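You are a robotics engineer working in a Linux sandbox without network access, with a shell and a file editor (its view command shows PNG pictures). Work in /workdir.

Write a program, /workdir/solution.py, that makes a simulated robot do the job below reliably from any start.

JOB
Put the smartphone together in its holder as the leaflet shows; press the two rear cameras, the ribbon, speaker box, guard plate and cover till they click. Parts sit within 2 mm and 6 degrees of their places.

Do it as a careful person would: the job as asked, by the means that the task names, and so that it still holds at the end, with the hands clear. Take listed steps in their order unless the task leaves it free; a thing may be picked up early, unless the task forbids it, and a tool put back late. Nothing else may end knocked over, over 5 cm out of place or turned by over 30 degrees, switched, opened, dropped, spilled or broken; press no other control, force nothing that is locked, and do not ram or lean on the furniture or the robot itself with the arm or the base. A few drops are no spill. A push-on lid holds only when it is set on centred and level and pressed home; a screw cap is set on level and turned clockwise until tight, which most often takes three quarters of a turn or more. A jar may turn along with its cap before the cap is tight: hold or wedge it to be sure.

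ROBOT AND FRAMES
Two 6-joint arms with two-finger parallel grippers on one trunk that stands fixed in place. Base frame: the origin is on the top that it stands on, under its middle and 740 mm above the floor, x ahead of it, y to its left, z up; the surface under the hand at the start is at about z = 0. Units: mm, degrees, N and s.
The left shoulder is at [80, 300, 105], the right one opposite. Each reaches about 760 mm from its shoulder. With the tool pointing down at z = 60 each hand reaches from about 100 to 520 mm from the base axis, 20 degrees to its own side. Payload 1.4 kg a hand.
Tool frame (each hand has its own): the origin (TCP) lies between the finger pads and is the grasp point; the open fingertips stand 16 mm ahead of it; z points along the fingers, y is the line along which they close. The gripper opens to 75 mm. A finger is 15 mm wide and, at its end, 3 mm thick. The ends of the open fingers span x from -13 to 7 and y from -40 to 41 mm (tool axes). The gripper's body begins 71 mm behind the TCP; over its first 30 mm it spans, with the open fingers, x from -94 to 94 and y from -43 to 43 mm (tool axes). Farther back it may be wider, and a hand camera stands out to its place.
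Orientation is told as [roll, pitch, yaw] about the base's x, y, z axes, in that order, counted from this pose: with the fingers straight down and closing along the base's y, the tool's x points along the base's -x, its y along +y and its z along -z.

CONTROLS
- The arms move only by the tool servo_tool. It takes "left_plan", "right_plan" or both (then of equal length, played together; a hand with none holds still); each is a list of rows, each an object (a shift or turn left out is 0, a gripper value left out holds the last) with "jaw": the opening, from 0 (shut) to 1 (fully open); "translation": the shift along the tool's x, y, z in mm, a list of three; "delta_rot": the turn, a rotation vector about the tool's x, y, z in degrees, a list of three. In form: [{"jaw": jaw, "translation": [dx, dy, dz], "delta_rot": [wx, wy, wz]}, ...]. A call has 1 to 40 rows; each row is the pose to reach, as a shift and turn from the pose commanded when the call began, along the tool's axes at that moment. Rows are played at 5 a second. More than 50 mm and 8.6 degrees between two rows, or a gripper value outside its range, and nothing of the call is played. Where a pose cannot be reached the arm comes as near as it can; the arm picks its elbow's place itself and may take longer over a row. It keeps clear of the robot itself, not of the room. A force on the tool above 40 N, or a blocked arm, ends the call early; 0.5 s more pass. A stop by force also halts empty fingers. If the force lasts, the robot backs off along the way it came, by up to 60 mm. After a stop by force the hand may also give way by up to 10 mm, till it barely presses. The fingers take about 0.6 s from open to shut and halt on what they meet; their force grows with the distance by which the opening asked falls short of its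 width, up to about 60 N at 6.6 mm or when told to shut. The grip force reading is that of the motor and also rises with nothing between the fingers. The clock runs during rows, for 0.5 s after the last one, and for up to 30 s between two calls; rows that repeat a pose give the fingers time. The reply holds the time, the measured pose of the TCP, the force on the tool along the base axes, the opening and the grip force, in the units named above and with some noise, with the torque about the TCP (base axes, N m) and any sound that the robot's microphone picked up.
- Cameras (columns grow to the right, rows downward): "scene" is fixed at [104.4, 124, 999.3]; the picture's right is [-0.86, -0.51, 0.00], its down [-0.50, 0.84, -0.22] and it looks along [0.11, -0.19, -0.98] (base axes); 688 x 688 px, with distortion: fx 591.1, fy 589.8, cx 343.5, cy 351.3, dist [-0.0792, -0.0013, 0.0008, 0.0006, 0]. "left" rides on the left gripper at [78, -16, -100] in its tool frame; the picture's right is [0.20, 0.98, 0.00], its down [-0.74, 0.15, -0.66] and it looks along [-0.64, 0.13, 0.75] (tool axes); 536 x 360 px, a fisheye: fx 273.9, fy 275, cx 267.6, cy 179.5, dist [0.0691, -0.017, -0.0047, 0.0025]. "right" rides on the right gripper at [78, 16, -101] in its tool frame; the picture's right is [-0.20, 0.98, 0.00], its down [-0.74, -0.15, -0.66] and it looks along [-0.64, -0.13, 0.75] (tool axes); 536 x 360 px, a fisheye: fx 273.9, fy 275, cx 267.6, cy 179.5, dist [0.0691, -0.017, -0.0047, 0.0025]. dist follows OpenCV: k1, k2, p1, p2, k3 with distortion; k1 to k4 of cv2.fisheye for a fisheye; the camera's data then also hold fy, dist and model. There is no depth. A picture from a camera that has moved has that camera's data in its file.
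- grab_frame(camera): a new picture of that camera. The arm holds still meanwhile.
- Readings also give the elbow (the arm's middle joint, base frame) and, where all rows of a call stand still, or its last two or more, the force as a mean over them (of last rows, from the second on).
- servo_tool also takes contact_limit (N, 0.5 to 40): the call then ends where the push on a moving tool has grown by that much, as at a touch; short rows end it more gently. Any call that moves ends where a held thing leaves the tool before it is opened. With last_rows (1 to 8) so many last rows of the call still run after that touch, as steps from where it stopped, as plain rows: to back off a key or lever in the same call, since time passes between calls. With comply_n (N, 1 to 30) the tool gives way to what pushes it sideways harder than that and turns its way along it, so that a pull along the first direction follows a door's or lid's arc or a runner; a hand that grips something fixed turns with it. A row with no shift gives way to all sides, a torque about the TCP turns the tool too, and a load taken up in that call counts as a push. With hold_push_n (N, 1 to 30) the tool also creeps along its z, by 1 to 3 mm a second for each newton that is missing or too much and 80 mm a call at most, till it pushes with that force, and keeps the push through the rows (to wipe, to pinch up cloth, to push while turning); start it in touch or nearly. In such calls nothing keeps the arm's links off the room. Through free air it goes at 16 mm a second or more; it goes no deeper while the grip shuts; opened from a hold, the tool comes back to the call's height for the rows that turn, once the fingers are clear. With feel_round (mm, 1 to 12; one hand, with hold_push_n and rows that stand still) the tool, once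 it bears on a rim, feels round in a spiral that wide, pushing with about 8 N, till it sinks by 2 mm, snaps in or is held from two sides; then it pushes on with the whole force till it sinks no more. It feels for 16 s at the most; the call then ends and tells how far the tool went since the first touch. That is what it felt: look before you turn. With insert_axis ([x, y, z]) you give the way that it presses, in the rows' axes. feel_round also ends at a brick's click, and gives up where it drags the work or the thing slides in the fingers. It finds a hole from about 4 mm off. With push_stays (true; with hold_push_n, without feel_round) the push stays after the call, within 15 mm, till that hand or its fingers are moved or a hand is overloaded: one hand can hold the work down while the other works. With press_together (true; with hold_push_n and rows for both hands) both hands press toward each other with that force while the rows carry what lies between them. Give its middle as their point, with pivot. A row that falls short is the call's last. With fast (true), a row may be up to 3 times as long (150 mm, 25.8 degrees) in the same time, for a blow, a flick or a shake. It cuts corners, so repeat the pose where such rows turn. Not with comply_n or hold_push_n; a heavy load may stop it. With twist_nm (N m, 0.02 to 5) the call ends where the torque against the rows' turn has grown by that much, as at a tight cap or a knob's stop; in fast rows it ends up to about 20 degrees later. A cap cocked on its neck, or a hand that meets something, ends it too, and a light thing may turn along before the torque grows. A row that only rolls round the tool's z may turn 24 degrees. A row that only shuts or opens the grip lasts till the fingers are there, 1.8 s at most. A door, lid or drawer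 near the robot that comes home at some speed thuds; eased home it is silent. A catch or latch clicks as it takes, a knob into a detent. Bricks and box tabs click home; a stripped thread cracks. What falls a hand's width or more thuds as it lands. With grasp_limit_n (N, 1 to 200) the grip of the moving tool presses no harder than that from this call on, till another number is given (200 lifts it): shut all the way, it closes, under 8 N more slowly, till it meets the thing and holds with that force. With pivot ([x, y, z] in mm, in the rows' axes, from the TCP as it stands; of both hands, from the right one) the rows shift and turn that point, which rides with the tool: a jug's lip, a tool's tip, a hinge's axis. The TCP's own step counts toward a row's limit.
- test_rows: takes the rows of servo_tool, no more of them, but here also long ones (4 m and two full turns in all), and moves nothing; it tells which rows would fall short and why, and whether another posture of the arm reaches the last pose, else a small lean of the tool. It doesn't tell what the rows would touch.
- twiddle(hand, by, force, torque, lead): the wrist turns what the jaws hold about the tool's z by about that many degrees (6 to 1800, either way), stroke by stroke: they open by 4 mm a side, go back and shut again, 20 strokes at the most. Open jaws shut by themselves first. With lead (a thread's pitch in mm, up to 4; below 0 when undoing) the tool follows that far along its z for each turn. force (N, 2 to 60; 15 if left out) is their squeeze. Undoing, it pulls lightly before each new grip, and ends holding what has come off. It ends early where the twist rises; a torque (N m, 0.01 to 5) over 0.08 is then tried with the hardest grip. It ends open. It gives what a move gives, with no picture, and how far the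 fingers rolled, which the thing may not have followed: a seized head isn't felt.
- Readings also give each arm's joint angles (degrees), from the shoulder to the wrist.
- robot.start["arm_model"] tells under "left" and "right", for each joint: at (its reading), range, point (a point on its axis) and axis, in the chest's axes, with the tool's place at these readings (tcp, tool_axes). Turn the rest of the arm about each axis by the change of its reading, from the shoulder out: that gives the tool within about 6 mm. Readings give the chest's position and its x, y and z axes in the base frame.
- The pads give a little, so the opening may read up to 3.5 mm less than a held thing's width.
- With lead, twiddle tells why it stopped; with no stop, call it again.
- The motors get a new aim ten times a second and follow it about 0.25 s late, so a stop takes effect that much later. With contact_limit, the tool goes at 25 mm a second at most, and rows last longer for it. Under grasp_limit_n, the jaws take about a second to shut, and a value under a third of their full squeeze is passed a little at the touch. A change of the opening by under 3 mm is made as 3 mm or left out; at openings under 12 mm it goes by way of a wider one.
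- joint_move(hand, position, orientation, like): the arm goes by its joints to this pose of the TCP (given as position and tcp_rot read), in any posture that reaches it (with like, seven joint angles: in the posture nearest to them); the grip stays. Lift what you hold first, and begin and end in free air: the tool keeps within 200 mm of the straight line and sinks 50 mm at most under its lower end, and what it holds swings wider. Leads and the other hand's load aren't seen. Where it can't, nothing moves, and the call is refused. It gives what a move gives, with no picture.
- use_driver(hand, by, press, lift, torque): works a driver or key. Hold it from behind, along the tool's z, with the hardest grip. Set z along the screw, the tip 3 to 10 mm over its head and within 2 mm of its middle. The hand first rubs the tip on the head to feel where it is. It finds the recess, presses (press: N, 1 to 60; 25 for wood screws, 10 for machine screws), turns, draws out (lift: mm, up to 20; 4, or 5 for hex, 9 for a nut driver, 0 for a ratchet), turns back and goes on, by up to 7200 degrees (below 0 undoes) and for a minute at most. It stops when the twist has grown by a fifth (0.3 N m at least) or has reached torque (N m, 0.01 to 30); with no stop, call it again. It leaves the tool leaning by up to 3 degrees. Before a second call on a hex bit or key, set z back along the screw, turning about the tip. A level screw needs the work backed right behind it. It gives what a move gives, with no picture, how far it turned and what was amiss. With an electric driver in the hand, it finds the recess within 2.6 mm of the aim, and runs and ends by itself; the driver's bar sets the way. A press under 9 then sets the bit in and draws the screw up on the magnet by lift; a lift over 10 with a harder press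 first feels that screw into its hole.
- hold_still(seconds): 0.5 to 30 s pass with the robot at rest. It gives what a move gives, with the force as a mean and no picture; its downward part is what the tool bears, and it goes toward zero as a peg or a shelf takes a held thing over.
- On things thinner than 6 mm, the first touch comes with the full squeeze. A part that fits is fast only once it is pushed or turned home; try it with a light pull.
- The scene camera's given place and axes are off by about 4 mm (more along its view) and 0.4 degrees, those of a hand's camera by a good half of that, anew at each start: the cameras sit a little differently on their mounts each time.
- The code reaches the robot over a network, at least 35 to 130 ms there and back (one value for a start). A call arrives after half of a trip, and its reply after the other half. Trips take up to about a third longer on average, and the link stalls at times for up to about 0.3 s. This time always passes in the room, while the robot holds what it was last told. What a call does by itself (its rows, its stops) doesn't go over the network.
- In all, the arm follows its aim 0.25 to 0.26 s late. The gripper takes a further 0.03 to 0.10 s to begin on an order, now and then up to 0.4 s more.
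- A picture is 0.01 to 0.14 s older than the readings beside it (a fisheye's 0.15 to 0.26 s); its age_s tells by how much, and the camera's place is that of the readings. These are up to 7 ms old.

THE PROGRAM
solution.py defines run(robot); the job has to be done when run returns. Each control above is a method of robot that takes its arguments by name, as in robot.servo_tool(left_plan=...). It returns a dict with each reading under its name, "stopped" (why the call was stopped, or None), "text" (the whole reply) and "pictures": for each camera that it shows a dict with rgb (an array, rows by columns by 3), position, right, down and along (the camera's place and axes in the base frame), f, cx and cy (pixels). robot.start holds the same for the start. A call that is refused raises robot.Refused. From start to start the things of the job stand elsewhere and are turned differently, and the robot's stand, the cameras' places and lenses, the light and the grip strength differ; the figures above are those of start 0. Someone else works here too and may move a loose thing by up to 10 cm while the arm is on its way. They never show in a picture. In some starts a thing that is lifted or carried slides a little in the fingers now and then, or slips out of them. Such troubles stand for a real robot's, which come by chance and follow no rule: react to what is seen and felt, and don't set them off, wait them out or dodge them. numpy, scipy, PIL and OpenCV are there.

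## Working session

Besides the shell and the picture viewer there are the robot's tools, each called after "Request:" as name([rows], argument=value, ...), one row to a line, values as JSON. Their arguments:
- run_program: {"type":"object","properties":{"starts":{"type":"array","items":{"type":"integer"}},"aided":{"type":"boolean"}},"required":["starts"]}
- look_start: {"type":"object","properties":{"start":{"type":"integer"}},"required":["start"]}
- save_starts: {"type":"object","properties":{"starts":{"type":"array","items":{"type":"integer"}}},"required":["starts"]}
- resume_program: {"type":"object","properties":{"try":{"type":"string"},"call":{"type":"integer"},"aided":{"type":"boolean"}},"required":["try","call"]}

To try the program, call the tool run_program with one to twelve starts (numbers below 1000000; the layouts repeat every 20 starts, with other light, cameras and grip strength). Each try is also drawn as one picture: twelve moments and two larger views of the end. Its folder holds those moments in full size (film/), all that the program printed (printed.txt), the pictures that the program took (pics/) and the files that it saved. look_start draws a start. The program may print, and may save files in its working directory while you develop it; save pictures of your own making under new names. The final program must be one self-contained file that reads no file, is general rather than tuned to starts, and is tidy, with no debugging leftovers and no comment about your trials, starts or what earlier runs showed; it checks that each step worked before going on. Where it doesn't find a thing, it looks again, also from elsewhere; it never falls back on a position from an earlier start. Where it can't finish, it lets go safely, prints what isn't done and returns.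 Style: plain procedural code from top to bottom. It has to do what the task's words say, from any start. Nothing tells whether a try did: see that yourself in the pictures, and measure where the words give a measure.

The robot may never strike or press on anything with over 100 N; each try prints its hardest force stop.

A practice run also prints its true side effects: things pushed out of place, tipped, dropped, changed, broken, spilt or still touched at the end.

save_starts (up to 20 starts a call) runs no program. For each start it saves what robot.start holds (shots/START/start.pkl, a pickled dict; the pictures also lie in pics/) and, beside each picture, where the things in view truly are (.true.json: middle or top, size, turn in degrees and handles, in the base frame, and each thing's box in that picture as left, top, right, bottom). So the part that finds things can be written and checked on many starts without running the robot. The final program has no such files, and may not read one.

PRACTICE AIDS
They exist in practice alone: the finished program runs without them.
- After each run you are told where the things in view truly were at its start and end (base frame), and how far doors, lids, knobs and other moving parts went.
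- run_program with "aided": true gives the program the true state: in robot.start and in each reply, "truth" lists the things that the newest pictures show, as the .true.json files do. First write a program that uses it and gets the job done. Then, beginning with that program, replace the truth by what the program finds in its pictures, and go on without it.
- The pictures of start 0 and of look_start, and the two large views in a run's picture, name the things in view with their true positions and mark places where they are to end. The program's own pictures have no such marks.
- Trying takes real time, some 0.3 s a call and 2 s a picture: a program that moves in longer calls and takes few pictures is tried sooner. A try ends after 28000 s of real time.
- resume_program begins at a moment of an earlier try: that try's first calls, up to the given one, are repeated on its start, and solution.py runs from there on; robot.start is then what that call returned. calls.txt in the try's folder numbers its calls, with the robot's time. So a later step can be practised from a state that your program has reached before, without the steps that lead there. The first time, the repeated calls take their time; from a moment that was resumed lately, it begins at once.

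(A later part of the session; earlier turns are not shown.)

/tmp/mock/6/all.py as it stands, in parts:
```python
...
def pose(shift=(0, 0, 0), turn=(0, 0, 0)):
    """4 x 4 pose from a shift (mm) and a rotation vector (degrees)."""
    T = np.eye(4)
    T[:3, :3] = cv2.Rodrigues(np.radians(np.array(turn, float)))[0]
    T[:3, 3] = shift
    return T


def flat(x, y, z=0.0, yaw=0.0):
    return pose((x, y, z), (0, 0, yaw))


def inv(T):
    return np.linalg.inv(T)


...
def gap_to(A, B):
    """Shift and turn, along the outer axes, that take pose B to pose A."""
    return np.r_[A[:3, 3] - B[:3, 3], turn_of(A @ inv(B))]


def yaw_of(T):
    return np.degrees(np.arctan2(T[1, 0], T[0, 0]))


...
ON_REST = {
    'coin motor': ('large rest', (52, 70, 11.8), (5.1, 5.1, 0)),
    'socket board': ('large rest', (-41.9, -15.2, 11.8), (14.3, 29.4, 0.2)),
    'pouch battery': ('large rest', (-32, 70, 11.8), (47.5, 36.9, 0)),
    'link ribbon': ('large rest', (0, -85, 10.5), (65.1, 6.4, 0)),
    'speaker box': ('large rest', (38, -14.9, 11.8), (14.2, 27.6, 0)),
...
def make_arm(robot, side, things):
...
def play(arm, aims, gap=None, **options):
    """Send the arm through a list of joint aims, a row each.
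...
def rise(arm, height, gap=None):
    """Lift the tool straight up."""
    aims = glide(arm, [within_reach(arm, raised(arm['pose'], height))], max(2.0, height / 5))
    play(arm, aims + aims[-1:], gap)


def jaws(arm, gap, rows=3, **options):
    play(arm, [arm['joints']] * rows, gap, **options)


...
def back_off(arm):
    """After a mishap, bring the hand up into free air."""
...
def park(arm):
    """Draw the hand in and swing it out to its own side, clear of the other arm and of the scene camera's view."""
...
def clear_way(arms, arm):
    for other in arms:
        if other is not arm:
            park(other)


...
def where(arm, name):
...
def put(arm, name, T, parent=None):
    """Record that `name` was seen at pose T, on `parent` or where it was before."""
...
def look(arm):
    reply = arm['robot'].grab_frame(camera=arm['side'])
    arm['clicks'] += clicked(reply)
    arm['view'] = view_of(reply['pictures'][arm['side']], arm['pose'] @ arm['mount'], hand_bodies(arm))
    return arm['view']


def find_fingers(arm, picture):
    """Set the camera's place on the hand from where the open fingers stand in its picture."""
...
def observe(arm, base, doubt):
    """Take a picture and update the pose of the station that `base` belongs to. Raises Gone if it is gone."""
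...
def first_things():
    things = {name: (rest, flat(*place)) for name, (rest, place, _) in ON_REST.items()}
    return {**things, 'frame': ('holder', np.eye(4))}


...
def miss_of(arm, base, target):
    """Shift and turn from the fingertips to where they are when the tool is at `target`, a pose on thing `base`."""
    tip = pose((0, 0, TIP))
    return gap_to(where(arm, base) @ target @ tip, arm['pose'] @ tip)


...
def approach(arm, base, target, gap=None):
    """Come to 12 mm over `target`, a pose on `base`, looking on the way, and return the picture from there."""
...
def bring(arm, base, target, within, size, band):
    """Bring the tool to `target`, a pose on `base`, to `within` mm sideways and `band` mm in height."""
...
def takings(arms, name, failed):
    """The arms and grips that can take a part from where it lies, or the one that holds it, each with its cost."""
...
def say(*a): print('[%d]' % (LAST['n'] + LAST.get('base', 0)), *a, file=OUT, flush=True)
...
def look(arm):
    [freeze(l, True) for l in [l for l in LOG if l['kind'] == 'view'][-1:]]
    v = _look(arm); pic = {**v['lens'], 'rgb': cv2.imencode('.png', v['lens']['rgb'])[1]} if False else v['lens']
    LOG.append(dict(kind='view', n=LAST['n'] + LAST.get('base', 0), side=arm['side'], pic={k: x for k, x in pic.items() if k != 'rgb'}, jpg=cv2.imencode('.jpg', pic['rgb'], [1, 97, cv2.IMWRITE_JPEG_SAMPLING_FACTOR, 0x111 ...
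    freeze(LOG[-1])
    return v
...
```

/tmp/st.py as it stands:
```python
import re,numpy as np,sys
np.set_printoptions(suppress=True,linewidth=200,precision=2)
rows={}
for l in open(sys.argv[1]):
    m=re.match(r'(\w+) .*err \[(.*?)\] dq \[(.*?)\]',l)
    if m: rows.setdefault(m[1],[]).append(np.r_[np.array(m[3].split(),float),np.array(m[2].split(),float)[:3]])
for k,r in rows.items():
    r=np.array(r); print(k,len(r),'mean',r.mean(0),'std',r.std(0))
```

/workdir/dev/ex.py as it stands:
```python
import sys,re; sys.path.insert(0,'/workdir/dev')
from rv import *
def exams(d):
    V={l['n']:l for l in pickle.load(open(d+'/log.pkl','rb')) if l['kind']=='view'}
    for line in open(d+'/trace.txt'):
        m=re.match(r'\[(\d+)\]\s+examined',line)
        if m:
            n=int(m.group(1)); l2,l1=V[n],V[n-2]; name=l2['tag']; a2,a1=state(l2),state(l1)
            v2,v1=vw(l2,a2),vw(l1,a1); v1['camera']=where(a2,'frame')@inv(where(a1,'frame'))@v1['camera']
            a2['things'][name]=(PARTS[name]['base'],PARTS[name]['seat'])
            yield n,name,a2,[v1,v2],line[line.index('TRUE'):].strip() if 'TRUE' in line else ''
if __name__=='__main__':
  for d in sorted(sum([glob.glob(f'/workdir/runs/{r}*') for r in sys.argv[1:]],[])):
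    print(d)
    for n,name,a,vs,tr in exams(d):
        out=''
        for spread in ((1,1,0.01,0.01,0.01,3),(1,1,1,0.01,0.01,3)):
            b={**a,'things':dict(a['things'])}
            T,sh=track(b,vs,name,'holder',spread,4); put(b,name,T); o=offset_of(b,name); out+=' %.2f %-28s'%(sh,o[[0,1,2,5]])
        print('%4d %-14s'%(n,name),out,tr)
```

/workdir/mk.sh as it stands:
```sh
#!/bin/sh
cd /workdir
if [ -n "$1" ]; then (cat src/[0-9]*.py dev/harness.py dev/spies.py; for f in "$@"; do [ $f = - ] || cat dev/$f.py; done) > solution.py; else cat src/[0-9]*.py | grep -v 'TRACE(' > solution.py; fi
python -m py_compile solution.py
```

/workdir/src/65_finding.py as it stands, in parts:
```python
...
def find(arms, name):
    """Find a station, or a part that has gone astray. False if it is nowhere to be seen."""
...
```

```bash
cd /workdir && ls runs | tail -30 | tr '\n' ' '; cat dev/st.py; python dev/st.py 030 | cut -c1-260; grep -h GRIP runs/031*/trace.txt runs/031*/*/trace.txt 2>/dev/null | grep -v link | cut -c1-110 | head -60
```

```text
028_start18 028_start2 028_start4 028_start6 029_start0 029_start10 029_start11 029_start16 029_start17 029_start9 030_start102 030_start103 030_start105 030_start106 030_start107 030_start108 030_start110 030_start112 030_start113 030_start114 030_start118 030_start119 031_start200 031_start208 031_start210 031_start211 031_start214 031_start215 031_start216 031_start219 """statistics of first picks: on-rest fit, miss, grasp fit, true tilt; landing"""
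import sys,re,glob,numpy as np
np.set_printoptions(suppress=True,precision=2,linewidth=200)
R={}
num=lambda s:np.array(re.search(r'\[([^\]]*)\]',s[s.index(']')+1:]).group(1).split(),float)
for d in sorted(sum([glob.glob('/workdir/runs/%s*'%r) for r in sys.argv[1:]],[])):
    for b in re.split(r'(?m)^(?=\[\d+\] ==)',open(d+'/trace.txt').read())[1:]:
        L=b.split('\n'); name=L[0].split('== ')[1]; r=R.setdefault(name,{'on':[],'g':[],'land':[]})
        on=[l for l in L if 'onrest' in l]
        if on and abs(num(on[0])).max()<3: r['on'].append(np.r_[[float(x) for x in on[0].split()[2:4]],num(on[0])])
        t=lambda l:(re.search(r'tilt (\d+)',l) or [0,'?'])[1]
        r['g'].append(','.join('%s(%.0f)'%(t(l),num(l)[3]) for l in L if 'grasp' in l and '!!' not in l)+'>'+','.join(t(l) for l in L if 'examined' in l)+'N'*b.count('NUDGE'))
for n,r in R.items():
    o=np.array(r['on'])
    if len(o): print('%-14s'%n,'min',o[:,:2].min(0),'mean',o[:,2:].mean(0),'sd',o[:,2:].std(0))
    print('    ',' '.join(r['g']))
coin motor     min [0.56 0.43] mean [ 0.02 -0.04  0.  ] sd [0.19 0.15 0.  ]
     10(1)>0 0(-4)>0 4(-5),0(8),0(-1)>0,0N 2(1),3(-4),1(-6)>0 4(-5),2(-5),0(-4)>0 5(0)>0,0N 5(-2),2(-2)>0,0N 0(-5),0(-5),0(-5)>0 2(-5),1(1)>0 4(-4)>0 3(-8),0(-5),0(-6)>0 4(3)>0,0N
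selfie camera  min [0.89 0.34] mean [-0.01 -0.12 -0.22] sd [0.04 0.06 0.76]
     0(-1)>0,0N 2(-1)>0 5(-5),4(-5),3(-2)>0 8(3),2(1)>0 4(-2)>0 0(-0)>0 3(0)>0 1(4)>0 0(-0)>0 4(1)>0 1(3)>0 6(-2),3(-4),0(-0)>0
ear speaker    min [0.95 0.53] mean [ 0.02  0.04 -0.09] sd [0.08 0.04 0.24]
     2(-1)>0 1(1)>0 1(-1)>0 2(2)>0 0(0)>0 1(-1)>0 2(-0)>0 0(-1)>0 5(-4),0(-1)>0 1(1)>0 5(-0),0(1)>0 6(5),0(-1)>0
socket board   min [0.87 0.43] mean [ 0.02 -0.06 -0.06] sd [0.03 0.05 0.07]
     2(-1)>0 3(-3)>0 3(-3)>0 4(-4)>0 2(-1)>0 2(-1)>0 0(1)>0 3(-3)>0 1(2)>0 2(-2)>0 3(3)>0 4(-3)>0
motherboard    min [0.88 0.34] mean [ 0.01 -0.05 -0.06] sd [0.01 0.02 0.03]
     2(2)>0 1(1)>0 1(-2)>0 2(1)>0 1(-1)>0 0(-0)>0 2(-2)>0 1(-2)>0 0(-0)>0 2(-3)>0,0N 2(2)>0 3(3)>0
small camera   min [0.6  0.51] mean [ 0.02  0.04 -0.27] sd [0.08 0.04 0.37]
     1(4),0(3)>0,0N 1(2)>0 1(1)>0 1(0)>0 0(-2)>0 0(1)>0 2(-0)>0 0(1)>0 2(-0)>0 2(-6),0(-2)>0 1(-0)>0 3(1)>0,0N
large camera   min [0.56 0.29] mean [-0.    0.05 -0.58] sd [0.04 0.15 1.55]
     0(-3)>0 0(1)>0 0(0)>0 0(-0)>0 1(-1)>0 1(1)>0 1(1)>0 0(2)>0 0(1)>0 4(0)>0 0(-4)>0 1(1)>0
pouch battery  min [0.69 0.34] mean [ 0.04 -0.13 -0.17] sd [0.03 0.09 0.09]
     0(-0)>0 0(-0)>0 0(0)>0 0(0)>0 0(-0)>0 0(-1)>0 0(-0)>0 0(-0)>0 0(-0)>0 0(-0)>0 0(-1)>0 0(-0)>0
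link ribbon    min [0.5  0.25] mean [ 0.13  0.06 -0.03] sd [0.1  0.04 0.07]
     0(-0)>0 9(0)>0 171(0)>180,180,180N 0(-0)>0 5(-3)>0 14(2)> 4(-4)>0 6(-0)>0 0(-3)>0 17(15)> 90(5)>180 0(2)>0
guard plate    min [0.9  0.47] mean [ 0.    0.03 -0.04] sd [0.01 0.01 0.06]
     1(-1)>0 1(-1)>0 2(-2)>0 3(3)>0 0(-0)>0 1(1)>0 1(1)>0 2(-2)>0
speaker box    min [0.87 0.6 ] mean [ 0.   -0.01  0.07] sd [0.02 0.01 0.08]
     0(-0)>0 0(-1)>0 3(3)>0 0(-0)>0 1(-2)>0 2(2)>0 3(-3),0(-0)>0 3(3),0(1)>0
finger reader  min [0.48 0.19] mean [0.   0.18 0.  ] sd [0.25 0.09 0.  ]
     5(-7),0(-1)>0,0 0(4)>0,0 3(-10),4(-1)>0 11(-4)>0 0(8),0(7),0(9)> 8(7),8(-0)>0 5(-8),3(-15),4(-8)>0 0(-6),0(-7),0(-10)>0
     >0 >0 >0 >0 >0 >0 >0
[189] GRIP coin 0 -0.7 miss 0.2 0.1 -0.0 gap 8.9 F 17.9 tilt 7 [12.0, 16.0] 
[203] GRIP coin 0 -2 miss -0.0 -0.3 0.3 gap 10.1 F 0.1 tilt 180 [4.0, 7.0] 
[220] GRIP selfie 0 -0.7 miss 0.2 0.4 -0.1 gap 7.2 F 18.5 tilt 1 [12.0, 15.0] 
[236] GRIP selfie 0 -2 miss -0.1 -0.6 -1.0 gap 7.2 F 12.5 tilt 7 [12.0, 16.0] 
[248] GRIP selfie 0 -0.7 miss -0.4 0.6 0.3 gap 7.4 F 10.3 tilt 6 [12.0, 16.0] 
[266] GRIP selfie 0 0.8 miss 0.6 -0.5 0.3 gap 7.2 F 15.0 tilt 1 [12.0, 15.0] 
[279] GRIP finger 0 -0.7 miss -0.7 0.4 -0.3 gap 11.8 F 15.7 tilt 5 [11.0, 15.0] 
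[295] GRIP finger 0 -2 miss -0.0 -0.3 0.1 gap 11.8 F 15.0 tilt 7 [11.0, 15.0] 
[307] GRIP finger 0 -0.7 miss -0.0 0.4 0.2 gap 11.5 F 18.0 tilt 18 [11.0, 18.0] 
[315] GRIP finger 0 0.6 miss 0.5 -0.8 -0.2 gap 11.8 F 10.7 tilt 12 [11.0, 16.0] 
[179] GRIP coin 0 -0.7 miss 0.9 0.4 -0.3 gap 9.0 F 10.6 tilt 5 [12.0, 16.0] 
[191] GRIP coin 0 -2 miss 0.3 -0.7 -0.2 gap 8.2 F 36.2 tilt 25 [11.0, 18.0] 
[209] GRIP coin 0 -0.7 miss -0.1 0.6 -0.0 gap 8.2 F 36.3 tilt 27 [12.0, 19.0] 
[221] GRIP coin 0 -2 miss -0.1 -0.4 -0.3 gap 8.6 F 36.4 tilt 21 [11.0, 18.0] 
[231] GRIP coin 0 0.8 miss 0.2 0.4 0.1 gap 8.6 F 34.4 tilt 18 [11.0, 17.0] 
[239] GRIP coin 0 0.8 miss 0.8 -0.3 0.3 gap 8.6 F 31.4 tilt 8 [11.0, 15.0] 
[252] GRIP selfie 0 -0.7 miss 0.4 0.3 -0.0 gap 7.0 F 19.3 tilt 0 [12.0, 15.0] 
[262] GRIP selfie 0 -2 miss 0.1 -0.8 0.1 gap 7.0 F 12.6 tilt 0 [12.0, 15.0] 
[272] GRIP selfie 0 -0.7 miss -0.8 0.1 0.1 gap 7.0 F 16.0 tilt 0 [11.0, 14.0] 
[280] GRIP selfie 0 0.8 miss 0.6 -0.0 0.2 gap 7.0 F 16.8 tilt 3 [12.0, 16.0] 
[295] GRIP finger 0 -0.7 miss -0.1 0.3 -0.9 gap 12.1 F 15.3 tilt 2 [11.0, 14.0] 
[305] GRIP finger 0 -2 miss 0.5 -0.5 -0.4 gap 11.7 F 21.3 tilt 13 [11.0, 16.0] 
[317] GRIP finger 0 -0.7 miss -0.2 0.5 -0.3 gap 11.7 F 10.8 tilt 13 [11.0, 16.0] 
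[331] GRIP finger 0 0.6 miss -0.8 -0.9 -0.4 gap 12.1 F 16.6 tilt 5 [11.0, 15.0] 
[192] GRIP coin 0 -0.7 miss 0.8 0.2 -0.7 gap 8.6 F 29.2 tilt 6 [12.0, 16.0] 
[206] GRIP coin 0 -2 miss 0.9 -0.2 0.3 gap 8.6 F 5.4 tilt 88 [5.0, 16.0] 
[223] GRIP selfie 0 -0.7 miss 0.5 0.5 -0.0 gap 7.0 F 16.2 tilt 5 [12.0, 16.0] 
[235] GRIP selfie 0 -2 miss 0.8 -0.8 0.3 gap 5.1 F 3.1 tilt 180 [4.0, 7.0] 
[256] GRIP finger 0 -0.7 miss 0.8 0.3 0.0 gap 11.7 F 20.9 tilt 7 [11.0, 15.0] 
[266] GRIP finger 0 -2 miss -0.4 -0.3 -0.0 gap 11.7 F 16.4 tilt 6 [11.0, 15.0] 
[278] GRIP finger 0 -0.7 miss -0.0 0.2 -0.3 gap 11.7 F 16.6 tilt 8 [11.0, 15.0] 
[288] GRIP finger 0 0.6 miss -0.1 -0.3 -0.2 gap 11.7 F 14.3 tilt 6 [11.0, 15.0] 
[161] GRIP coin 0 -0.7 miss 0.2 0.5 0.3 gap 8.5 F 32.5 tilt 14 [11.0, 16.0] 
[169] GRIP coin 0 -2 miss -0.1 -0.9 -0.1 gap 9.0 F 10.6 tilt 8 [12.0, 16.0] 
[181] GRIP coin 0 -0.7 miss 0.0 0.9 -0.4 gap 8.5 F 32.2 tilt 25 [12.0, 19.0] 
[191] GRIP coin 0 -2 miss 0.4 -0.7 -0.5 gap 8.6 F 29.5 tilt 15 [12.0, 17.0] 
[201] GRIP coin 0 0.8 miss 0.2 0.5 -0.2 gap 9.0 F 10.2 tilt 12 [11.0, 16.0] 
[209] GRIP coin 0 0.8 miss -0.4 -0.5 0.3 gap 8.5 F 32.1 tilt 11 [11.0, 16.0] 
[228] GRIP selfie 0 -0.7 miss -0.2 0.2 0.2 gap 7.3 F 12.3 tilt 0 [11.0, 14.0] 
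[236] GRIP selfie 0 -2 miss -0.4 -0.2 0.3 gap 7.2 F 13.4 tilt 2 [12.0, 15.0] 
[246] GRIP selfie 0 -0.7 miss 0.1 0.8 0.2 gap 7.2 F 14.4 tilt 1 [12.0, 15.0] 
[260] GRIP selfie 0 0.8 miss -0.2 -0.3 0.0 gap 7.3 F 12.3 tilt 4 [12.0, 16.0] 
[279] GRIP finger 0 -0.7 miss 0.3 0.4 -0.8 gap 11.7 F 12.7 tilt 15 [11.0, 17.0] 
[289] GRIP finger 0 -2 miss -0.2 -0.7 -0.5 gap 11.7 F 15.9 tilt 14 [11.0, 17.0] 
[301] GRIP finger 0 -0.7 miss -0.6 0.7 -1.2 gap 11.6 F 15.8 tilt 17 [11.0, 18.0] 
[313] GRIP finger 0 0.6 miss -0.1 -1.0 0.0 gap 11.7 F 16.7 tilt 11 [11.0, 16.0] 
[149] GRIP coin 0 -0.7 miss -0.6 0.3 -0.3 gap 8.7 F 30.0 tilt 2 [13.0, 16.0] 
[161] GRIP coin 0 -2 miss 0.5 -0.6 -0.5 gap 9.1 F 9.0 tilt 4 [13.0, 17.0] 
[185] GRIP selfie 0 -0.7 miss 0.7 0.1 -0.0 gap 7.2 F 14.1 tilt 3 [12.0, 16.0] 
[193] GRIP selfie 0 -2 miss 0.7 -0.1 -0.0 gap 7.2 F 15.2 tilt 7 [12.0, 16.0] 
[205] GRIP selfie 0 -0.7 miss -0.6 0.3 0.4 gap 7.2 F 13.7 tilt 5 [12.0, 16.0] 
[221] GRIP selfie 0 0.8 miss -0.1 -0.4 0.2 gap 7.2 F 13.1 tilt 7 [12.0, 16.0] 
[234] GRIP finger 0 -0.7 miss -0.5 0.3 -0.0 gap 11.8 F 12.9 tilt 11 [11.0, 16.0] 
[246] GRIP finger 0 -2 miss -0.8 -0.5 -0.5 gap 11.7 F 14.5 tilt 15 [11.0, 17.0] 
[254] GRIP finger 0 -0.7 miss 0.1 0.5 -0.3 gap 11.6 F 15.6 tilt 16 [11.0, 17.0] 
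[262] GRIP finger 0 0.6 miss 0.8 -0.2 0.3 gap 11.8 F 15.7 tilt 10 [11.0, 16.0] 
[140] GRIP coin 0 -0.7 miss -1.1 0.4 0.1 gap 8.7 F 33.0 tilt 5 [12.0, 15.0] 
[154] GRIP coin 0 -2 miss -0.5 -0.7 0.5 gap 9.0 F 10.0 tilt 8 [13.0, 18.0] 
[166] GRIP coin 0 -0.7 miss -0.3 0.9 -0.3 gap 7.0 F 0.1 tilt 90 [10.0, 22.0] 
[189] GRIP selfie 0 -0.7 miss -0.0 0.1 -0.7 gap 6.7 F 43.0 tilt 4 [11.0, 15.0] 
```

```bash
cd /workdir && cat > dev/t5.py <<'EOF'
def experiment(robot):
    things = first_things(); arms = [make_arm(robot, side, things) for side in ('left', 'right')]
    for arm in arms: park(arm); find_fingers(arm, look(arm)['lens'])
    for s in ('small rest', 'large rest'): find(arms, s)
    rng = np.random.default_rng(int(abs(robot.start['left_position'][2]) * 1000))
    for name in ('coin motor', 'finger reader'):
        LAST['tag'] = name; rest, seat = ON_REST[name][0], flat(*ON_REST[name][1])
        cost, arm, grip = [o for o in takings(arms, name, []) if o[2]['key'][3] == 0][0]; clear_way(arms, arm); sign = 1
        for variant in list(rng.permutation(list('BCD'))) + list(rng.permutation(list('BCD'))) + list(rng.permutation(list('ABCD'))) + ['A']:
            try:
                tool = grip['tool']; width = grip['width']; sign = -sign
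                view = approach(arm, name, tool, width + 8)
                if LAST['truth'][name]['tilt'] > 3 or LAST['truth'][name]['foot_top_z'][0] < 9: say('LOSTPART'); break
                aim = inv(things[name][1]) @ seat @ tool @ pose((0, 0.25 * sign, 0))
                bring(arm, name, aim, np.array((0.3, 1.0) if grip['key'][1] % 180 else (1.0, 0.3)), (5, 5), 0.5); m = miss_of(arm, name, tool)
                hold = arm['joints']; mid = ''
                def peek():
                    look(arm); return ' [%.1f %.0f %s]' % (arm['gap'], LAST['rep'][arm['side'] + '_finger_force'], LAST['truth'][name]['tilt'])
                if variant == 'B': play(arm, [hold] * 8, width + 0.6, grasp_limit_n=15); mid = peek()
                if variant == 'C': play(arm, [hold] * 12, 0, grasp_limit_n=4); mid = peek()
                if variant == 'D': play(arm, [hold] * 8, width - 0.3, grasp_limit_n=15); mid = peek(); play(arm, [hold] * 4, width + 3)
                play(arm, [hold] * 8, width - 2.5, grasp_limit_n=15)
                f0 = LAST['rep'][arm['side'] + '_finger_force']; observe(arm, name, 2); t0 = LAST['truth'][name]['tilt']; z0 = LAST['truth'][name]['foot_top_z']; g0 = arm['gap']
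                error = gap_to(inv(arm['pose']) @ where(arm, name) @ tool, np.eye(4)); put(arm, name, arm['pose'] @ pose(error[:3] * (1, 0, 1)) @ inv(tool)); things[name] = rest, flat(*things[name][1][:2, 3], seat[2, 3], yaw_of(things[name][1]))
                say('GRIP', name.split()[0], variant, 'miss %.1f %.2f %.1f' % tuple((arm['pose'][:3, :3].T @ m[:3])), 'gap', g0, 'F', f0, 'tilt', t0, mid)
                jaws(arm, width + 5, 4); rise(arm, 8, width + 8)
            except (Gone, Mishap) as e:
                say('trouble', repr(e)); break
        things[name] = rest, seat; jaws(arm, 30); back_off(arm)
EOF
./mk.sh t5; cp -r src dev/src_old4
```

```text
(no output)
```

Request:
run_program(starts=[200,208,210,214,216,219], aided=true)

```text
start 200: the program ran to its end; ended at 407 s after 310 calls; force stops 0; side effects: none; picture: runs/032_start200/film.png
truly, at the start (base frame, mm): ear speaker middle [290.0, 238.0, 13.0], turned -92.0 degrees; selfie camera middle [287.0, 183.0, 13.0], turned -92.0 degrees; coin motor middle [391.0, -366.0, 13.0], turned -90.0 degrees; motherboard middle [375.0, 221.0, 12.0], turned -92.0 degrees; socket board middle [306.0, -273.0, 13.0], turned -90.0 degrees; pouch battery middle [391.0, -282.0, 13.0], turned -90.0 degrees; finger reader middle [285.0, 128.0, 12.0], turned -92.0 degrees; large camera middle [224.0, 225.0, 15.0], turned -92.0 degrees; small camera middle [221.0, 150.0, 14.0], turned -92.0 degrees; link ribbon middle [236.0, -315.0, 10.0], turned -90.0 degrees; speaker box middle [306.0, -353.0, 12.0], turned -90.0 degrees; guard plate middle [369.0, 141.0, 12.0], turned -92.0 degrees; rear cover middle [433.0, -97.0, 4.0], turned 99.0 degrees; large parts rest middle [321.0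, -315.0, 6.0], turned -90.0 degrees; green slim plug middle [395.0, 406.0, 4.0], turned -90.0 degrees; small parts rest middle [302.0, 182.0, 6.0], turned -92.0 degrees
truly, at the end (base frame, mm): ear speaker middle [290.0, 238.0, 13.0], turned -92.0 degrees; selfie camera middle [287.0, 183.0, 13.0], turned -92.0 degrees; coin motor middle [391.0, -366.0, 13.0], turned -84.0 degrees; motherboard middle [375.0, 221.0, 12.0], turned -92.0 degrees; socket board middle [306.0, -273.0, 13.0], turned -90.0 degrees; pouch battery middle [391.0, -282.0, 13.0], turned -90.0 degrees; finger reader middle [284.0, 128.0, 12.0], turned -97.0 degrees; large camera middle [224.0, 225.0, 15.0], turned -92.0 degrees; small camera middle [221.0, 150.0, 14.0], turned -92.0 degrees; link ribbon middle [236.0, -315.0, 10.0], turned -90.0 degrees; speaker box middle [306.0, -353.0, 12.0], turned -90.0 degrees; guard plate middle [369.0, 141.0, 12.0], turned -92.0 degrees; rear cover middle [433.0, -97.0, 4.0], turned 99.0 degrees; small parts rest middle [302.0, 182.0, 6.0], turned -92.0 degrees; smartphone frame middle [293.0, -40.0, 12.0], turned -90.0 degrees; large parts rest middle [321.0, -315.0, 6.0], turned -90.0 degrees
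real s 593 cpu 13 calls 310 sim 406.7

start 208: the program ran to its end; ended at 416 s after 288 calls; force stops 0; side effects: none; picture: runs/032_start208/film.png
truly, at the start (base frame, mm): ear speaker middle [217.0, 66.0, 13.0], turned -89.0 degrees; selfie camera middle [218.0, 11.0, 13.0], turned -89.0 degrees; coin motor middle [333.0, -518.0, 13.0], turned -87.0 degrees; motherboard middle [303.0, 54.0, 12.0], turned -89.0 degrees; socket board middle [242.0, -429.0, 13.0], turned -87.0 degrees; pouch battery middle [328.0, -434.0, 13.0], turned -87.0 degrees; finger reader middle [219.0, -44.0, 12.0], turned -89.0 degrees; large camera middle [152.0, 50.0, 15.0], turned -89.0 degrees; small camera middle [153.0, -25.0, 14.0], turned -89.0 degrees; link ribbon middle [175.0, -475.0, 10.0], turned -87.0 degrees; speaker box middle [247.0, -508.0, 12.0], turned -87.0 degrees; guard plate middle [301.0, -26.0, 12.0], turned -89.0 degrees; rear cover middle [415.0, -255.0, 4.0], turned -88.0 degrees; yellow round plug middle [397.0, 294.0, 5.0], turned -90.0 degrees; yellow wide plug middle [394.0, 334.0, 4.0], turned -90.0 degrees; green wide plug middle [394.0, 246.0, 4.0], turned -90.0 degrees
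truly, at the end (base frame, mm): ear speaker middle [217.0, 66.0, 13.0], turned -89.0 degrees; selfie camera middle [218.0, 11.0, 13.0], turned -89.0 degrees; coin motor middle [333.0, -518.0, 13.0], turned -81.0 degrees; motherboard middle [303.0, 54.0, 12.0], turned -89.0 degrees; socket board middle [242.0, -429.0, 13.0], turned -87.0 degrees; pouch battery middle [328.0, -434.0, 13.0], turned -87.0 degrees; finger reader middle [219.0, -50.0, 10.0], turned -59.0 degrees; large camera middle [152.0, 50.0, 15.0], turned -89.0 degrees; small camera middle [153.0, -25.0, 14.0], turned -89.0 degrees; link ribbon middle [175.0, -475.0, 10.0], turned -87.0 degrees; speaker box middle [247.0, -508.0, 12.0], turned -87.0 degrees; guard plate middle [301.0, -26.0, 12.0], turned -89.0 degrees; rear cover middle [415.0, -255.0, 4.0], turned -88.0 degrees; small parts rest middle [233.0, 11.0, 6.0], turned -89.0 degrees; black dock lead middle [290.0, 401.0, 2.0]; smartphone frame middle [293.0, -240.0, 12.0], turned -90.0 degrees
real s 593 cpu 12 calls 288 sim 415.8

start 210: the program ran to its end; ended at 437 s after 320 calls; force stops 0; side effects: none; picture: runs/032_start210/film.png
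truly, at the start (base frame, mm): ear speaker middle [207.0, 43.0, 13.0], turned -67.0 degrees; coin motor middle [286.0, -565.0, 13.0], turned -121.0 degrees; motherboard middle [292.0, 64.0, 12.0], turned -67.0 degrees; socket board middle [261.0, -441.0, 13.0], turned -121.0 degrees; pouch battery middle [329.0, -493.0, 13.0], turned -121.0 degrees; finger reader middle [250.0, -59.0, 12.0], turned -67.0 degrees; large camera middle [153.0, 4.0, 15.0], turned -67.0 degrees; small camera middle [182.0, -66.0, 14.0], turned -67.0 degrees; link ribbon middle [179.0, -442.0, 10.0], turned -121.0 degrees; speaker box middle [220.0, -510.0, 12.0], turned -121.0 degrees; guard plate middle [320.0, -11.0, 12.0], turned -67.0 degrees; rear cover middle [427.0, -212.0, 6.0], turned 156.0 degrees; yellow round plug middle [397.0, 294.0, 5.0], turned -90.0 degrees; yellow wide plug middle [394.0, 334.0, 4.0], turned -90.0 degrees; green wide plug middle [394.0, 246.0, 4.0], turned -90.0 degrees; green slim plug middle [395.0, 206.0, 4.0], turned -90.0 degrees
truly, at the end (base frame, mm): ear speaker middle [207.0, 42.0, 13.0], turned -67.0 degrees; selfie camera middle [228.0, -8.0, 13.0], turned -67.0 degrees; coin motor middle [286.0, -565.0, 13.0], turned -124.0 degrees; motherboard middle [291.0, 64.0, 12.0], turned -67.0 degrees; socket board middle [261.0, -441.0, 13.0], turned -121.0 degrees; pouch battery middle [329.0, -493.0, 13.0], turned -121.0 degrees; finger reader middle [249.0, -57.0, 12.0], turned -77.0 degrees; large camera middle [153.0, 3.0, 15.0], turned -67.0 degrees; small camera middle [182.0, -66.0, 14.0], turned -67.0 degrees; link ribbon middle [179.0, -442.0, 10.0], turned -121.0 degrees; speaker box middle [220.0, -510.0, 12.0], turned -121.0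 degrees; guard plate middle [320.0, -11.0, 12.0], turned -67.0 degrees; rear cover middle [427.0, -212.0, 6.0], turned 156.0 degrees; small parts rest middle [242.0, -3.0, 6.0], turned -67.0 degrees; black dock lead middle [290.0, 401.0, 2.0]; smartphone frame middle [293.0, -240.0, 12.0], turned -90.0 degrees
real s 641 cpu 16 calls 320 sim 436.9

start 214: the program ran to its end; ended at 450 s after 320 calls; force stops 0; side effects: none; picture: runs/032_start214/film.png
truly, at the start (base frame, mm): ear speaker middle [221.0, 235.0, 13.0], turned -84.0 degrees; selfie camera middle [227.0, 180.0, 13.0], turned -84.0 degrees; coin motor middle [421.0, -392.0, 13.0], turned -98.0 degrees; motherboard middle [308.0, 231.0, 12.0], turned -84.0 degrees; socket board middle [350.0, -287.0, 13.0], turned -98.0 degrees; pouch battery middle [433.0, -309.0, 13.0], turned -98.0 degrees; finger reader middle [232.0, 126.0, 12.0], turned -84.0 degrees; large camera middle [158.0, 214.0, 15.0], turned -84.0 degrees; small camera middle [165.0, 139.0, 14.0], turned -84.0 degrees; link ribbon middle [275.0, -319.0, 10.0], turned -98.0 degrees; speaker box middle [339.0, -367.0, 12.0], turned -98.0 degrees; guard plate middle [313.0, 151.0, 12.0], turned -84.0 degrees; rear cover middle [459.0, -27.0, 4.0], turned -79.0 degrees; green slim plug middle [395.0, 356.0, 4.0], turned -90.0 degrees; large parts rest middle [359.0, -331.0, 6.0], turned -98.0 degrees; green wide plug middle [394.0, 396.0, 4.0], turned -90.0 degrees
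truly, at the end (base frame, mm): ear speaker middle [221.0, 235.0, 13.0], turned -84.0 degrees; selfie camera middle [227.0, 180.0, 13.0], turned -84.0 degrees; coin motor middle [422.0, -392.0, 13.0], turned -96.0 degrees; motherboard middle [308.0, 231.0, 12.0], turned -84.0 degrees; socket board middle [350.0, -287.0, 13.0], turned -98.0 degrees; pouch battery middle [433.0, -309.0, 13.0], turned -98.0 degrees; finger reader middle [232.0, 125.0, 12.0], turned -84.0 degrees; large camera middle [158.0, 214.0, 15.0], turned -84.0 degrees; small camera middle [165.0, 139.0, 14.0], turned -84.0 degrees; link ribbon middle [275.0, -319.0, 10.0], turned -98.0 degrees; speaker box middle [339.0, -367.0, 12.0], turned -98.0 degrees; guard plate middle [313.0, 151.0, 12.0], turned -84.0 degrees; rear cover middle [459.0, -27.0, 4.0], turned -79.0 degrees; small parts rest middle [242.0, 182.0, 6.0], turned -84.0 degrees; smartphone frame middle [293.0, -90.0, 12.0], turned -90.0 degrees; large parts rest middle [359.0, -331.0, 6.0], turned -98.0 degrees
real s 654 cpu 16 calls 320 sim 450.1

start 216: the program ran to its end; ended at 368 s after 251 calls; force stops 0; side effects: none; picture: runs/032_start216/film.png
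truly, at the start (base frame, mm): ear speaker middle [305.0, 272.0, 13.0], turned -66.0 degrees; selfie camera middle [328.0, 222.0, 13.0], turned -66.0 degrees; coin motor middle [430.0, -317.0, 13.0], turned -86.0 degrees; motherboard middle [389.0, 296.0, 12.0], turned -66.0 degrees; socket board middle [338.0, -230.0, 13.0], turned -86.0 degrees; pouch battery middle [424.0, -233.0, 13.0], turned -86.0 degrees; finger reader middle [350.0, 172.0, 12.0], turned -66.0 degrees; large camera middle [252.0, 231.0, 15.0], turned -66.0 degrees; small camera middle [283.0, 163.0, 14.0], turned -66.0 degrees; link ribbon middle [272.0, -277.0, 10.0], turned -86.0 degrees; speaker box middle [344.0, -309.0, 12.0], turned -86.0 degrees; guard plate middle [419.0, 221.0, 12.0], turned -66.0 degrees; rear cover middle [446.0, -69.0, 4.0], turned -78.0 degrees; large parts rest middle [357.0, -270.0, 6.0], turned -86.0 degrees; small parts rest middle [341.0, 228.0, 6.0], turned -66.0 degrees; green slim plug middle [395.0, 406.0, 4.0], turned -90.0 degrees
truly, at the end (base frame, mm): ear speaker middle [305.0, 272.0, 13.0], turned -66.0 degrees; selfie camera middle [328.0, 222.0, 13.0], turned -66.0 degrees; coin motor middle [431.0, -317.0, 13.0], turned -86.0 degrees; motherboard middle [389.0, 296.0, 12.0], turned -66.0 degrees; socket board middle [338.0, -230.0, 13.0], turned -86.0 degrees; pouch battery middle [424.0, -233.0, 13.0], turned -86.0 degrees; finger reader middle [342.0, 170.0, 9.0], turned 8.0 degrees; large camera middle [252.0, 231.0, 15.0], turned -66.0 degrees; small camera middle [283.0, 163.0, 14.0], turned -66.0 degrees; link ribbon middle [272.0, -277.0, 10.0], turned -86.0 degrees; speaker box middle [344.0, -309.0, 12.0], turned -86.0 degrees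; guard plate middle [419.0, 221.0, 12.0], turned -66.0 degrees; rear cover middle [446.0, -69.0, 4.0], turned -78.0 degrees; small parts rest middle [341.0, 228.0, 6.0], turned -66.0 degrees; smartphone frame middle [293.0, -40.0, 12.0], turned -90.0 degrees; green slim plug middle [395.0, 406.0, 4.0], turned -90.0 degrees
real s 481 cpu 11 calls 251 sim 368.4

start 219: the program ran to its end; ended at 253 s after 189 calls; force stops 0; side effects: none; picture: runs/032_start219/film.png
truly, at the start (base frame, mm): ear speaker middle [164.0, 60.0, 13.0], turned -59.0 degrees; coin motor middle [405.0, -504.0, 13.0], turned -80.0 degrees; motherboard middle [244.0, 94.0, 12.0], turned -59.0 degrees; socket board middle [305.0, -426.0, 13.0], turned -80.0 degrees; pouch battery middle [391.0, -421.0, 13.0], turned -80.0 degrees; finger reader middle [221.0, -34.0, 12.0], turned -59.0 degrees; large camera middle [116.0, 13.0, 15.0], turned -59.0 degrees; small camera middle [155.0, -51.0, 14.0], turned -59.0 degrees; link ribbon middle [244.0, -479.0, 10.0], turned -80.0 degrees; speaker box middle [319.0, -505.0, 12.0], turned -80.0 degrees; guard plate middle [283.0, 24.0, 12.0], turned -59.0 degrees; rear cover middle [448.0, -240.0, 4.0], turned -92.0 degrees; yellow round plug middle [397.0, 294.0, 5.0], turned -90.0 degrees; yellow wide plug middle [394.0, 334.0, 4.0], turned -90.0 degrees; green wide plug middle [394.0, 246.0, 4.0], turned -90.0 degrees; green slim plug middle [395.0, 206.0, 4.0], turned -90.0 degrees
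truly, at the end (base frame, mm): ear speaker middle [164.0, 60.0, 13.0], turned -59.0 degrees; selfie camera middle [192.0, 13.0, 13.0], turned -59.0 degrees; coin motor middle [405.0, -504.0, 13.0], turned -80.0 degrees; motherboard middle [244.0, 94.0, 12.0], turned -59.0 degrees; socket board middle [305.0, -426.0, 13.0], turned -80.0 degrees; pouch battery middle [391.0, -421.0, 13.0], turned -80.0 degrees; finger reader middle [221.0, -34.0, 12.0], turned -59.0 degrees; large camera middle [116.0, 13.0, 15.0], turned -59.0 degrees; small camera middle [155.0, -51.0, 14.0], turned -59.0 degrees; link ribbon middle [244.0, -479.0, 10.0], turned -80.0 degrees; speaker box middle [319.0, -505.0, 12.0], turned -80.0 degrees; guard plate middle [283.0, 24.0, 12.0], turned -59.0 degrees; rear cover middle [448.0, -240.0, 4.0], turned -92.0 degrees; small parts rest middle [205.0, 21.0, 6.0], turned -59.0 degrees; black dock lead middle [290.0, 401.0, 2.0]; yellow dock lead middle [290.0, 314.0, 2.0]
real s 354 cpu 9 calls 189 sim 252.6
```

```bash
cd /workdir && for v in A B C D; do for p in coin finger; do echo "== $p $v: " $(grep -h "GRIP $p $v" runs/032*/trace.txt | awk '{printf "%s:%s%s%s%s ", $7, $14, ($15?"("substr($15,2)","$16","substr($17,1,length($17)-1)")":""), "", ""}'); done; done; grep -c -E "LOSTPART|trouble" runs/032*/trace.txt; grep -B2 -hE "LOSTPART|trouble" runs/032*/trace.txt | cut -c1-150
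```

```text
== coin A:  0.44:18 0.27:5 -0.64:0 0.30:11 0.32:5 0.19:3 0.19:18 0.39:27 -0.30:8 0.18:15 -0.32:7 -0.09:5
== finger A:  0.37:7 0.52:19 0.50:53 0.48:3 -1.44:10 -0.69:5 0.57:20
== coin B:  0.27:7(10.8,0,0) -0.31:5(10.3,0,0) -0.75:22(15.1,0,0) 0.98:0(10.5,0,21) -0.81:0(10.1,0,0) -0.35:7(10.5,0,0) 0.20:5(11.3,0,0) -0.51:7(10.1,0,0) -0.05:10(13.7,5,0) -0.09:9(10.3,0,0) -0.54:14(14.8,0,0) 0.48:5(12.0,0,0) 0.54:12(11.5,0,0) 0.11:0(10.4,0,0) 0.61:7(10.7,0,0) -0.22:5(11.5,0,0) 0.19:6(11.9,0,0) 0.52:12(12.6,0,0)
== finger B:  0.06:6(14.6,0,0) -0.77:17(14.2,0,0) -0.78:13(14.6,0,0) -0.80:23(12.1,1,23) -0.50:4(12.5,4,4) -0.08:6(14.0,0,0) 0.37:5(14.0,0,0) -0.55:56(12.5,1,18) -0.61:14(14.7,0,0) 0.58:18(12.3,2,18) 0.67:16(12.3,2,15) -0.77:13(14.1,0,0) 0.59:13(14.1,0,0)
== coin C:  -0.22:3(8.6,39,3) 0.35:0(8.9,20,0) 0.53:6(9.1,5,6) -0.58:12(9.0,20,12) -0.76:24(9.0,7,24) 0.83:16(9.0,7,16) -0.11:0(9.0,6,0) -0.29:17(8.6,20,17) -0.59:9(9.0,6,9) 0.01:4(9.5,3,4) -0.23:9(8.8,17,9) -0.18:6(8.8,19,7) -0.68:4(8.9,35,4) -0.40:12(9.2,6,12) -0.49:0(8.9,18,0) 0.05:4(8.6,38,4) -0.28:11(9.4,6,11) 0.24:4(9.4,6,4)
== finger C:  0.63:12(12.0,7,12) -0.73:6(12.0,8,6) 1.05:6(12.0,7,6) 0.79:7(12.1,7,7) -0.71:2(12.1,7,2) -0.31:0(12.1,7,0) 0.31:14(12.1,8,14) -0.47:15(12.1,6,15) 0.56:3(12.5,7,3) 0.14:9(12.1,6,9) -0.32:6(12.4,3,6) -0.82:8(12.0,7,8) 0.19:3(12.2,6,3) -0.65:40(0.0,4,40)
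== coin D:  0.47:3(11.0,0,0) -0.67:0(10.3,0,34) 0.02:4(9.6,2,8) 0.36:0(9.8,2,4) 0.63:6(10.5,0,0) 0.54:7(14.4,0,0) 0.66:1(10.5,0,0) 0.51:0(9.4,3,5) 0.43:17(15.2,1,0) 0.42:2(12.0,0,0) 0.64:14(11.8,0,0) -0.77:12(11.5,0,0) -0.14:0(10.7,0,0) 0.33:0(10.4,0,0) 0.80:21(12.2,0,0) 0.68:25(14.4,3,0) -0.64:5(10.4,0,0) -0.66:7(10.4,0,0)
== finger D:  -0.49:3(11.8,15,8) 0.30:0(13.2,0,0) -0.08:8(13.2,0,0) 0.41:9(13.7,0,0) 0.39:4(12.5,3,18) 0.17:1(12.5,4,4) -0.41:1(11.3,54,3) -0.37:3(12.5,3,7) -0.41:8(12.1,6,14) 0.54:6(12.3,3,15) -0.53:8(12.3,3,8) 0.58:3(12.4,3,13) 0.71:6(12.2,3,16) -0.80:1(12.6,1,20)
runs/032_start200/trace.txt:0
runs/032_start208/trace.txt:1
runs/032_start210/trace.txt:0
runs/032_start214/trace.txt:0
runs/032_start216/trace.txt:1
runs/032_start219/trace.txt:1
[279]   brought [ 0.48  0.3   0.61 -0.16  0.12 -0.06] calls 4
[281] GRIP finger A miss -0.6 0.50 -0.6 gap 10.1 F 0.5 tilt 53 
[285] LOSTPART
--
[240]   brought [-0.17  0.15 -0.49 -0.2   0.08 -2.61] calls 10
[244] GRIP finger C miss 0.3 -0.65 0.5 gap 10.0 F 0.0 tilt 40  [0.0 4 40]
[248] LOSTPART
--
[186]    sight small rest 12 0.20
[186]   !! observe Gone('small rest')
[186] trouble Gone('small rest')
```

```bash
cd /workdir && cat dev/full.py; tail -5 runs/032_start219/trace.txt | cut -c1-150; head -5 runs/032_start219/trace.txt | cut -c1-150; python dev/full.py 032_start219:186
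```

```text
"""python dev/full.py RUN:n[:before] ... -> whole pictures with the model's outlines"""
import sys; sys.path.insert(0,'/workdir/dev')
from rv import *
ims=[]
for arg in sys.argv[1:]:
    run,n,*w=arg.split(':'); V=views(run); l=V[min(V,key=lambda k:abs(k-int(n)))]; a=state(l,*w); v=vw(l,a); st=nearest(a)
    c=render(v,scene(a,v,st)); e=(abs(np.diff(c,axis=0,append=c[-1:])).sum(2)+abs(np.diff(c,axis=1,append=c[:,-1:])).sum(2))>12
    im=v['image'].copy(); im[e]=im[e]*0.55+np.array([0,255,0])*0.45; im=np.clip(im,0,255).astype(np.uint8); cv2.putText(im,'%s %d'%(run[-3:],l['n']),(3,14),0,0.5,(255,255,0),1); ims.append(im)
    if st in a['things'] or True: print(arg,st,[(k,show(v_[1])) for k,v_ in a['things'].items() if k==l['tag']]) if 0 else None
save(tile(ims,2))
[177]   brought [ 0.24  0.1   0.16  0.2  -0.22 -0.53] calls 6
[179] GRIP coin A miss -0.1 -0.09 -0.2 gap 8.6 F 36.1 tilt 5 
[186]    sight small rest 12 0.20
[186]   !! observe Gone('small rest')
[186] trouble Gone('small rest')
[9] spot small rest [202.  18.   0.] [195.93  22.91   0.76  -1.75   1.96 -56.79]
[14] spot large rest [ 325. -464.    0.] [ 320.21 -448.5     0.      0.      0.    -83.11]
[24]   brought [-0.26  0.35 -0.02 -0.33  0.34 -1.26] calls 6
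[28] GRIP coin C miss 0.4 0.05 0.1 gap 8.6 F 38.2 tilt 4  [8.6 38 4]
[42]   brought [-0.04  0.33 -0.54  0.15  0.12 -0.86] calls 10
```

View /tmp/v.png

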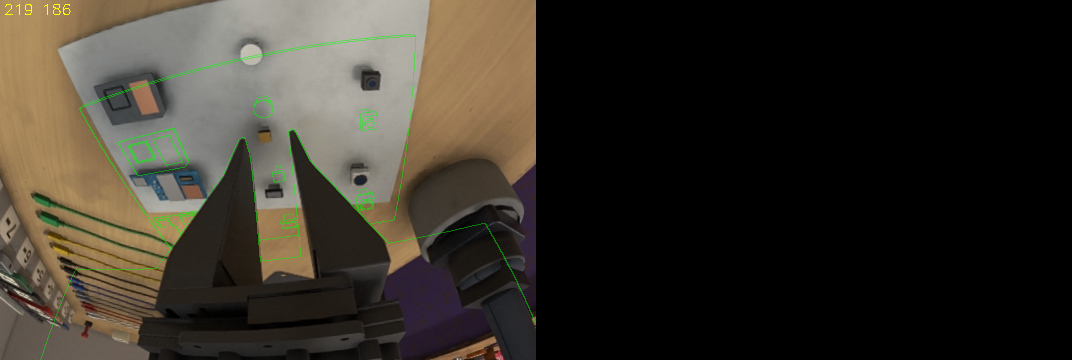

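```bash
cd /workdir && cat dev/like.py; cat dev/rv.py | head -50; grep -h -A3 "== finger" runs/030_start10[23]/trace.txt | cut -c1-140
```

```text
import sys,re; sys.path.insert(0,'/workdir/dev')
from rv import *
from ex import exams
from multiprocessing import Pool
def planes(image):
    logs = np.log(np.maximum(image, 0) + 20).astype(np.float32)
    return np.dstack([logs[..., 0] - logs[..., 1], logs[..., 2] - logs[..., 1], logs[..., 1] / 2])
def likeness0(arm, view, name, station):
    size, to_camera = abs(SHAPES[name]['points']).max(0), inv(view['camera'])
    step = max(0.5, size[0] / 30)
    X = apply(to_camera @ where(arm, name), ground_grid(size[:2] + 8, step) + (0, 0, size[2] / 2))
    seen, misses = planes(sample(view['image'], project(view['lens'], X))), []
    for without in (None, name):
        bodies = [(body, to_camera @ where(arm, station) @ T) for body, T in group(arm, station, without)]
        drawn = cast(X / np.linalg.norm(X, axis=2, keepdims=True), bodies + view['blockers'])[0][..., :3]
        miss = seen - planes(cv2.GaussianBlur(drawn ** GAMMA, (0, 0), 0.5 / step) ** (1 / GAMMA))
        misses.append(miss)
    weight = np.linalg.norm(misses[0] - misses[1], axis=2)
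    errors = [(weight * np.linalg.norm(miss - np.median(miss, axis=(0, 1)), axis=2)).sum() for miss in misses]
    return (errors[1] - errors[0]) / (sum(errors) + 1e-6)
def job(d):
    out=[]; names=list(PARTS)
    for n,name,a,vs,tr in exams(d):
        k=names.index(name)
        for other in [name]+names[k+1:k+4]:
            if other=='finger reader' and k<9: continue
            b={**a,'things':dict(a['things'])}; p=PARTS[other]; b['things'][other]=(p['base'],raised(p['seat'],1.0*bool(p['spot'])))
            if np.linalg.norm(where(b,other)[:2,3]-a['pose'][:2,3])>45: continue
            T,sh=track(b,vs,other,'holder',(1,1,0.4 if p['spot'] else 0.1,0.5,0.5,3),4); put(b,other,T)
            out.append((other,other==name,sh,np.mean([likeness0(b,v,other,'holder') for v in vs]),tr,d[-10:],n))
    return out
if __name__=='__main__':
    ds=sorted(sum([glob.glob(f'/workdir/runs/{r}*') for r in sys.argv[1:]],[]))
    R=sum(Pool(2).map(job,ds),[])
    for name in PARTS:
        for pos in (True,False):
            r=sorted([(x[3],x[2]) for x in R if x[0]==name and x[1]==pos],reverse=not pos)
            if r: print('%-14s'%name,'+' if pos else '-',' '.join('%.2f/%.2f'%x for x in r[:7]))
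"""view helper: python dev/rv.py RUN part n1,n2,... [half] -> zooms on the part (after state), plain and overlaid"""
import sys; sys.path.insert(0,'/workdir/dev')
from lib import *
def views(run): return {l['n']:l for l in pickle.load(open(glob.glob(f'/workdir/runs/{run}*/log.pkl')[0],'rb')) if l['kind']=='view'}
def state(l,when='after'):
    things,sees=l[when]; return dict(side=l['side'],things=dict(things),sees=dict(sees),pose=l['pose'],mount=l['mount'],gap=l['gap'])
def vw(l,a): return view_of({**l['pic'],'rgb':cv2.imdecode(l['jpg'],1)} if 'jpg' in l else l['pic'],a['pose']@a['mount'],hand_bodies(a))
def scene(a,v,st): return [(SHAPES[n],inv(v['camera'])@where(a,n)) for n in SHAPES if lineage(a,n)[-1] in (st,a['side'])]+v['blockers']
def nearest(a): return min((s for s in a['sees'] if s!='rear cover'),key=lambda s:np.linalg.norm(a['sees'][s][:2,3]-a['pose'][:2,3]))
def zooms(V,name,ns,half=14,size=260,over=True,gain=1.5):
    ims=[]
    for n in ns:
        l=V[min(V,key=lambda k:abs(k-n))]; a=state(l); v=vw(l,a); st=lineage(a,name)[-1] if name!='tip' else None
        if st in (None,a['side']): st=nearest(a)
        P=apply(inv(v['camera']),where(a,name)[:3,3] if name!='tip' else apply(a['pose'],(0,0,TIP)))
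        ims.append(gam(sample(v['image'],zoom_pixels(v,P,half,size)),gain).copy()); cv2.putText(ims[-1],str(l['n']),(3,14),0,0.5,(255,255,0),1)
        if over: ims.append(overlay(v,scene(a,v,st),P,half,size,gain=gain))
    return ims
if __name__=='__main__':
    V=views(sys.argv[1]); ims=[]
    for arg in sys.argv[2:]:
        name,ns,half=(arg.split(':')+['14'])[:3]; name=([n for n in SHAPES if name in n]+['tip'])[0]
        ims+=zooms(V,name,[int(n) for n in ns.split(',')],float(half))
    save(tile(ims,6 if len(ims)>4 else 4))
[478] == finger reader
[478]   plan left (0, 0, 0) guard plate 
[484]   !! confirm Gone('finger reader')
[484]   LOST finger reader
--
[452] == finger reader
[452]   plan right (180, 0, 0) guard plate 
[456]   !! confirm Gone('finger reader')
[456]   LOST finger reader
```

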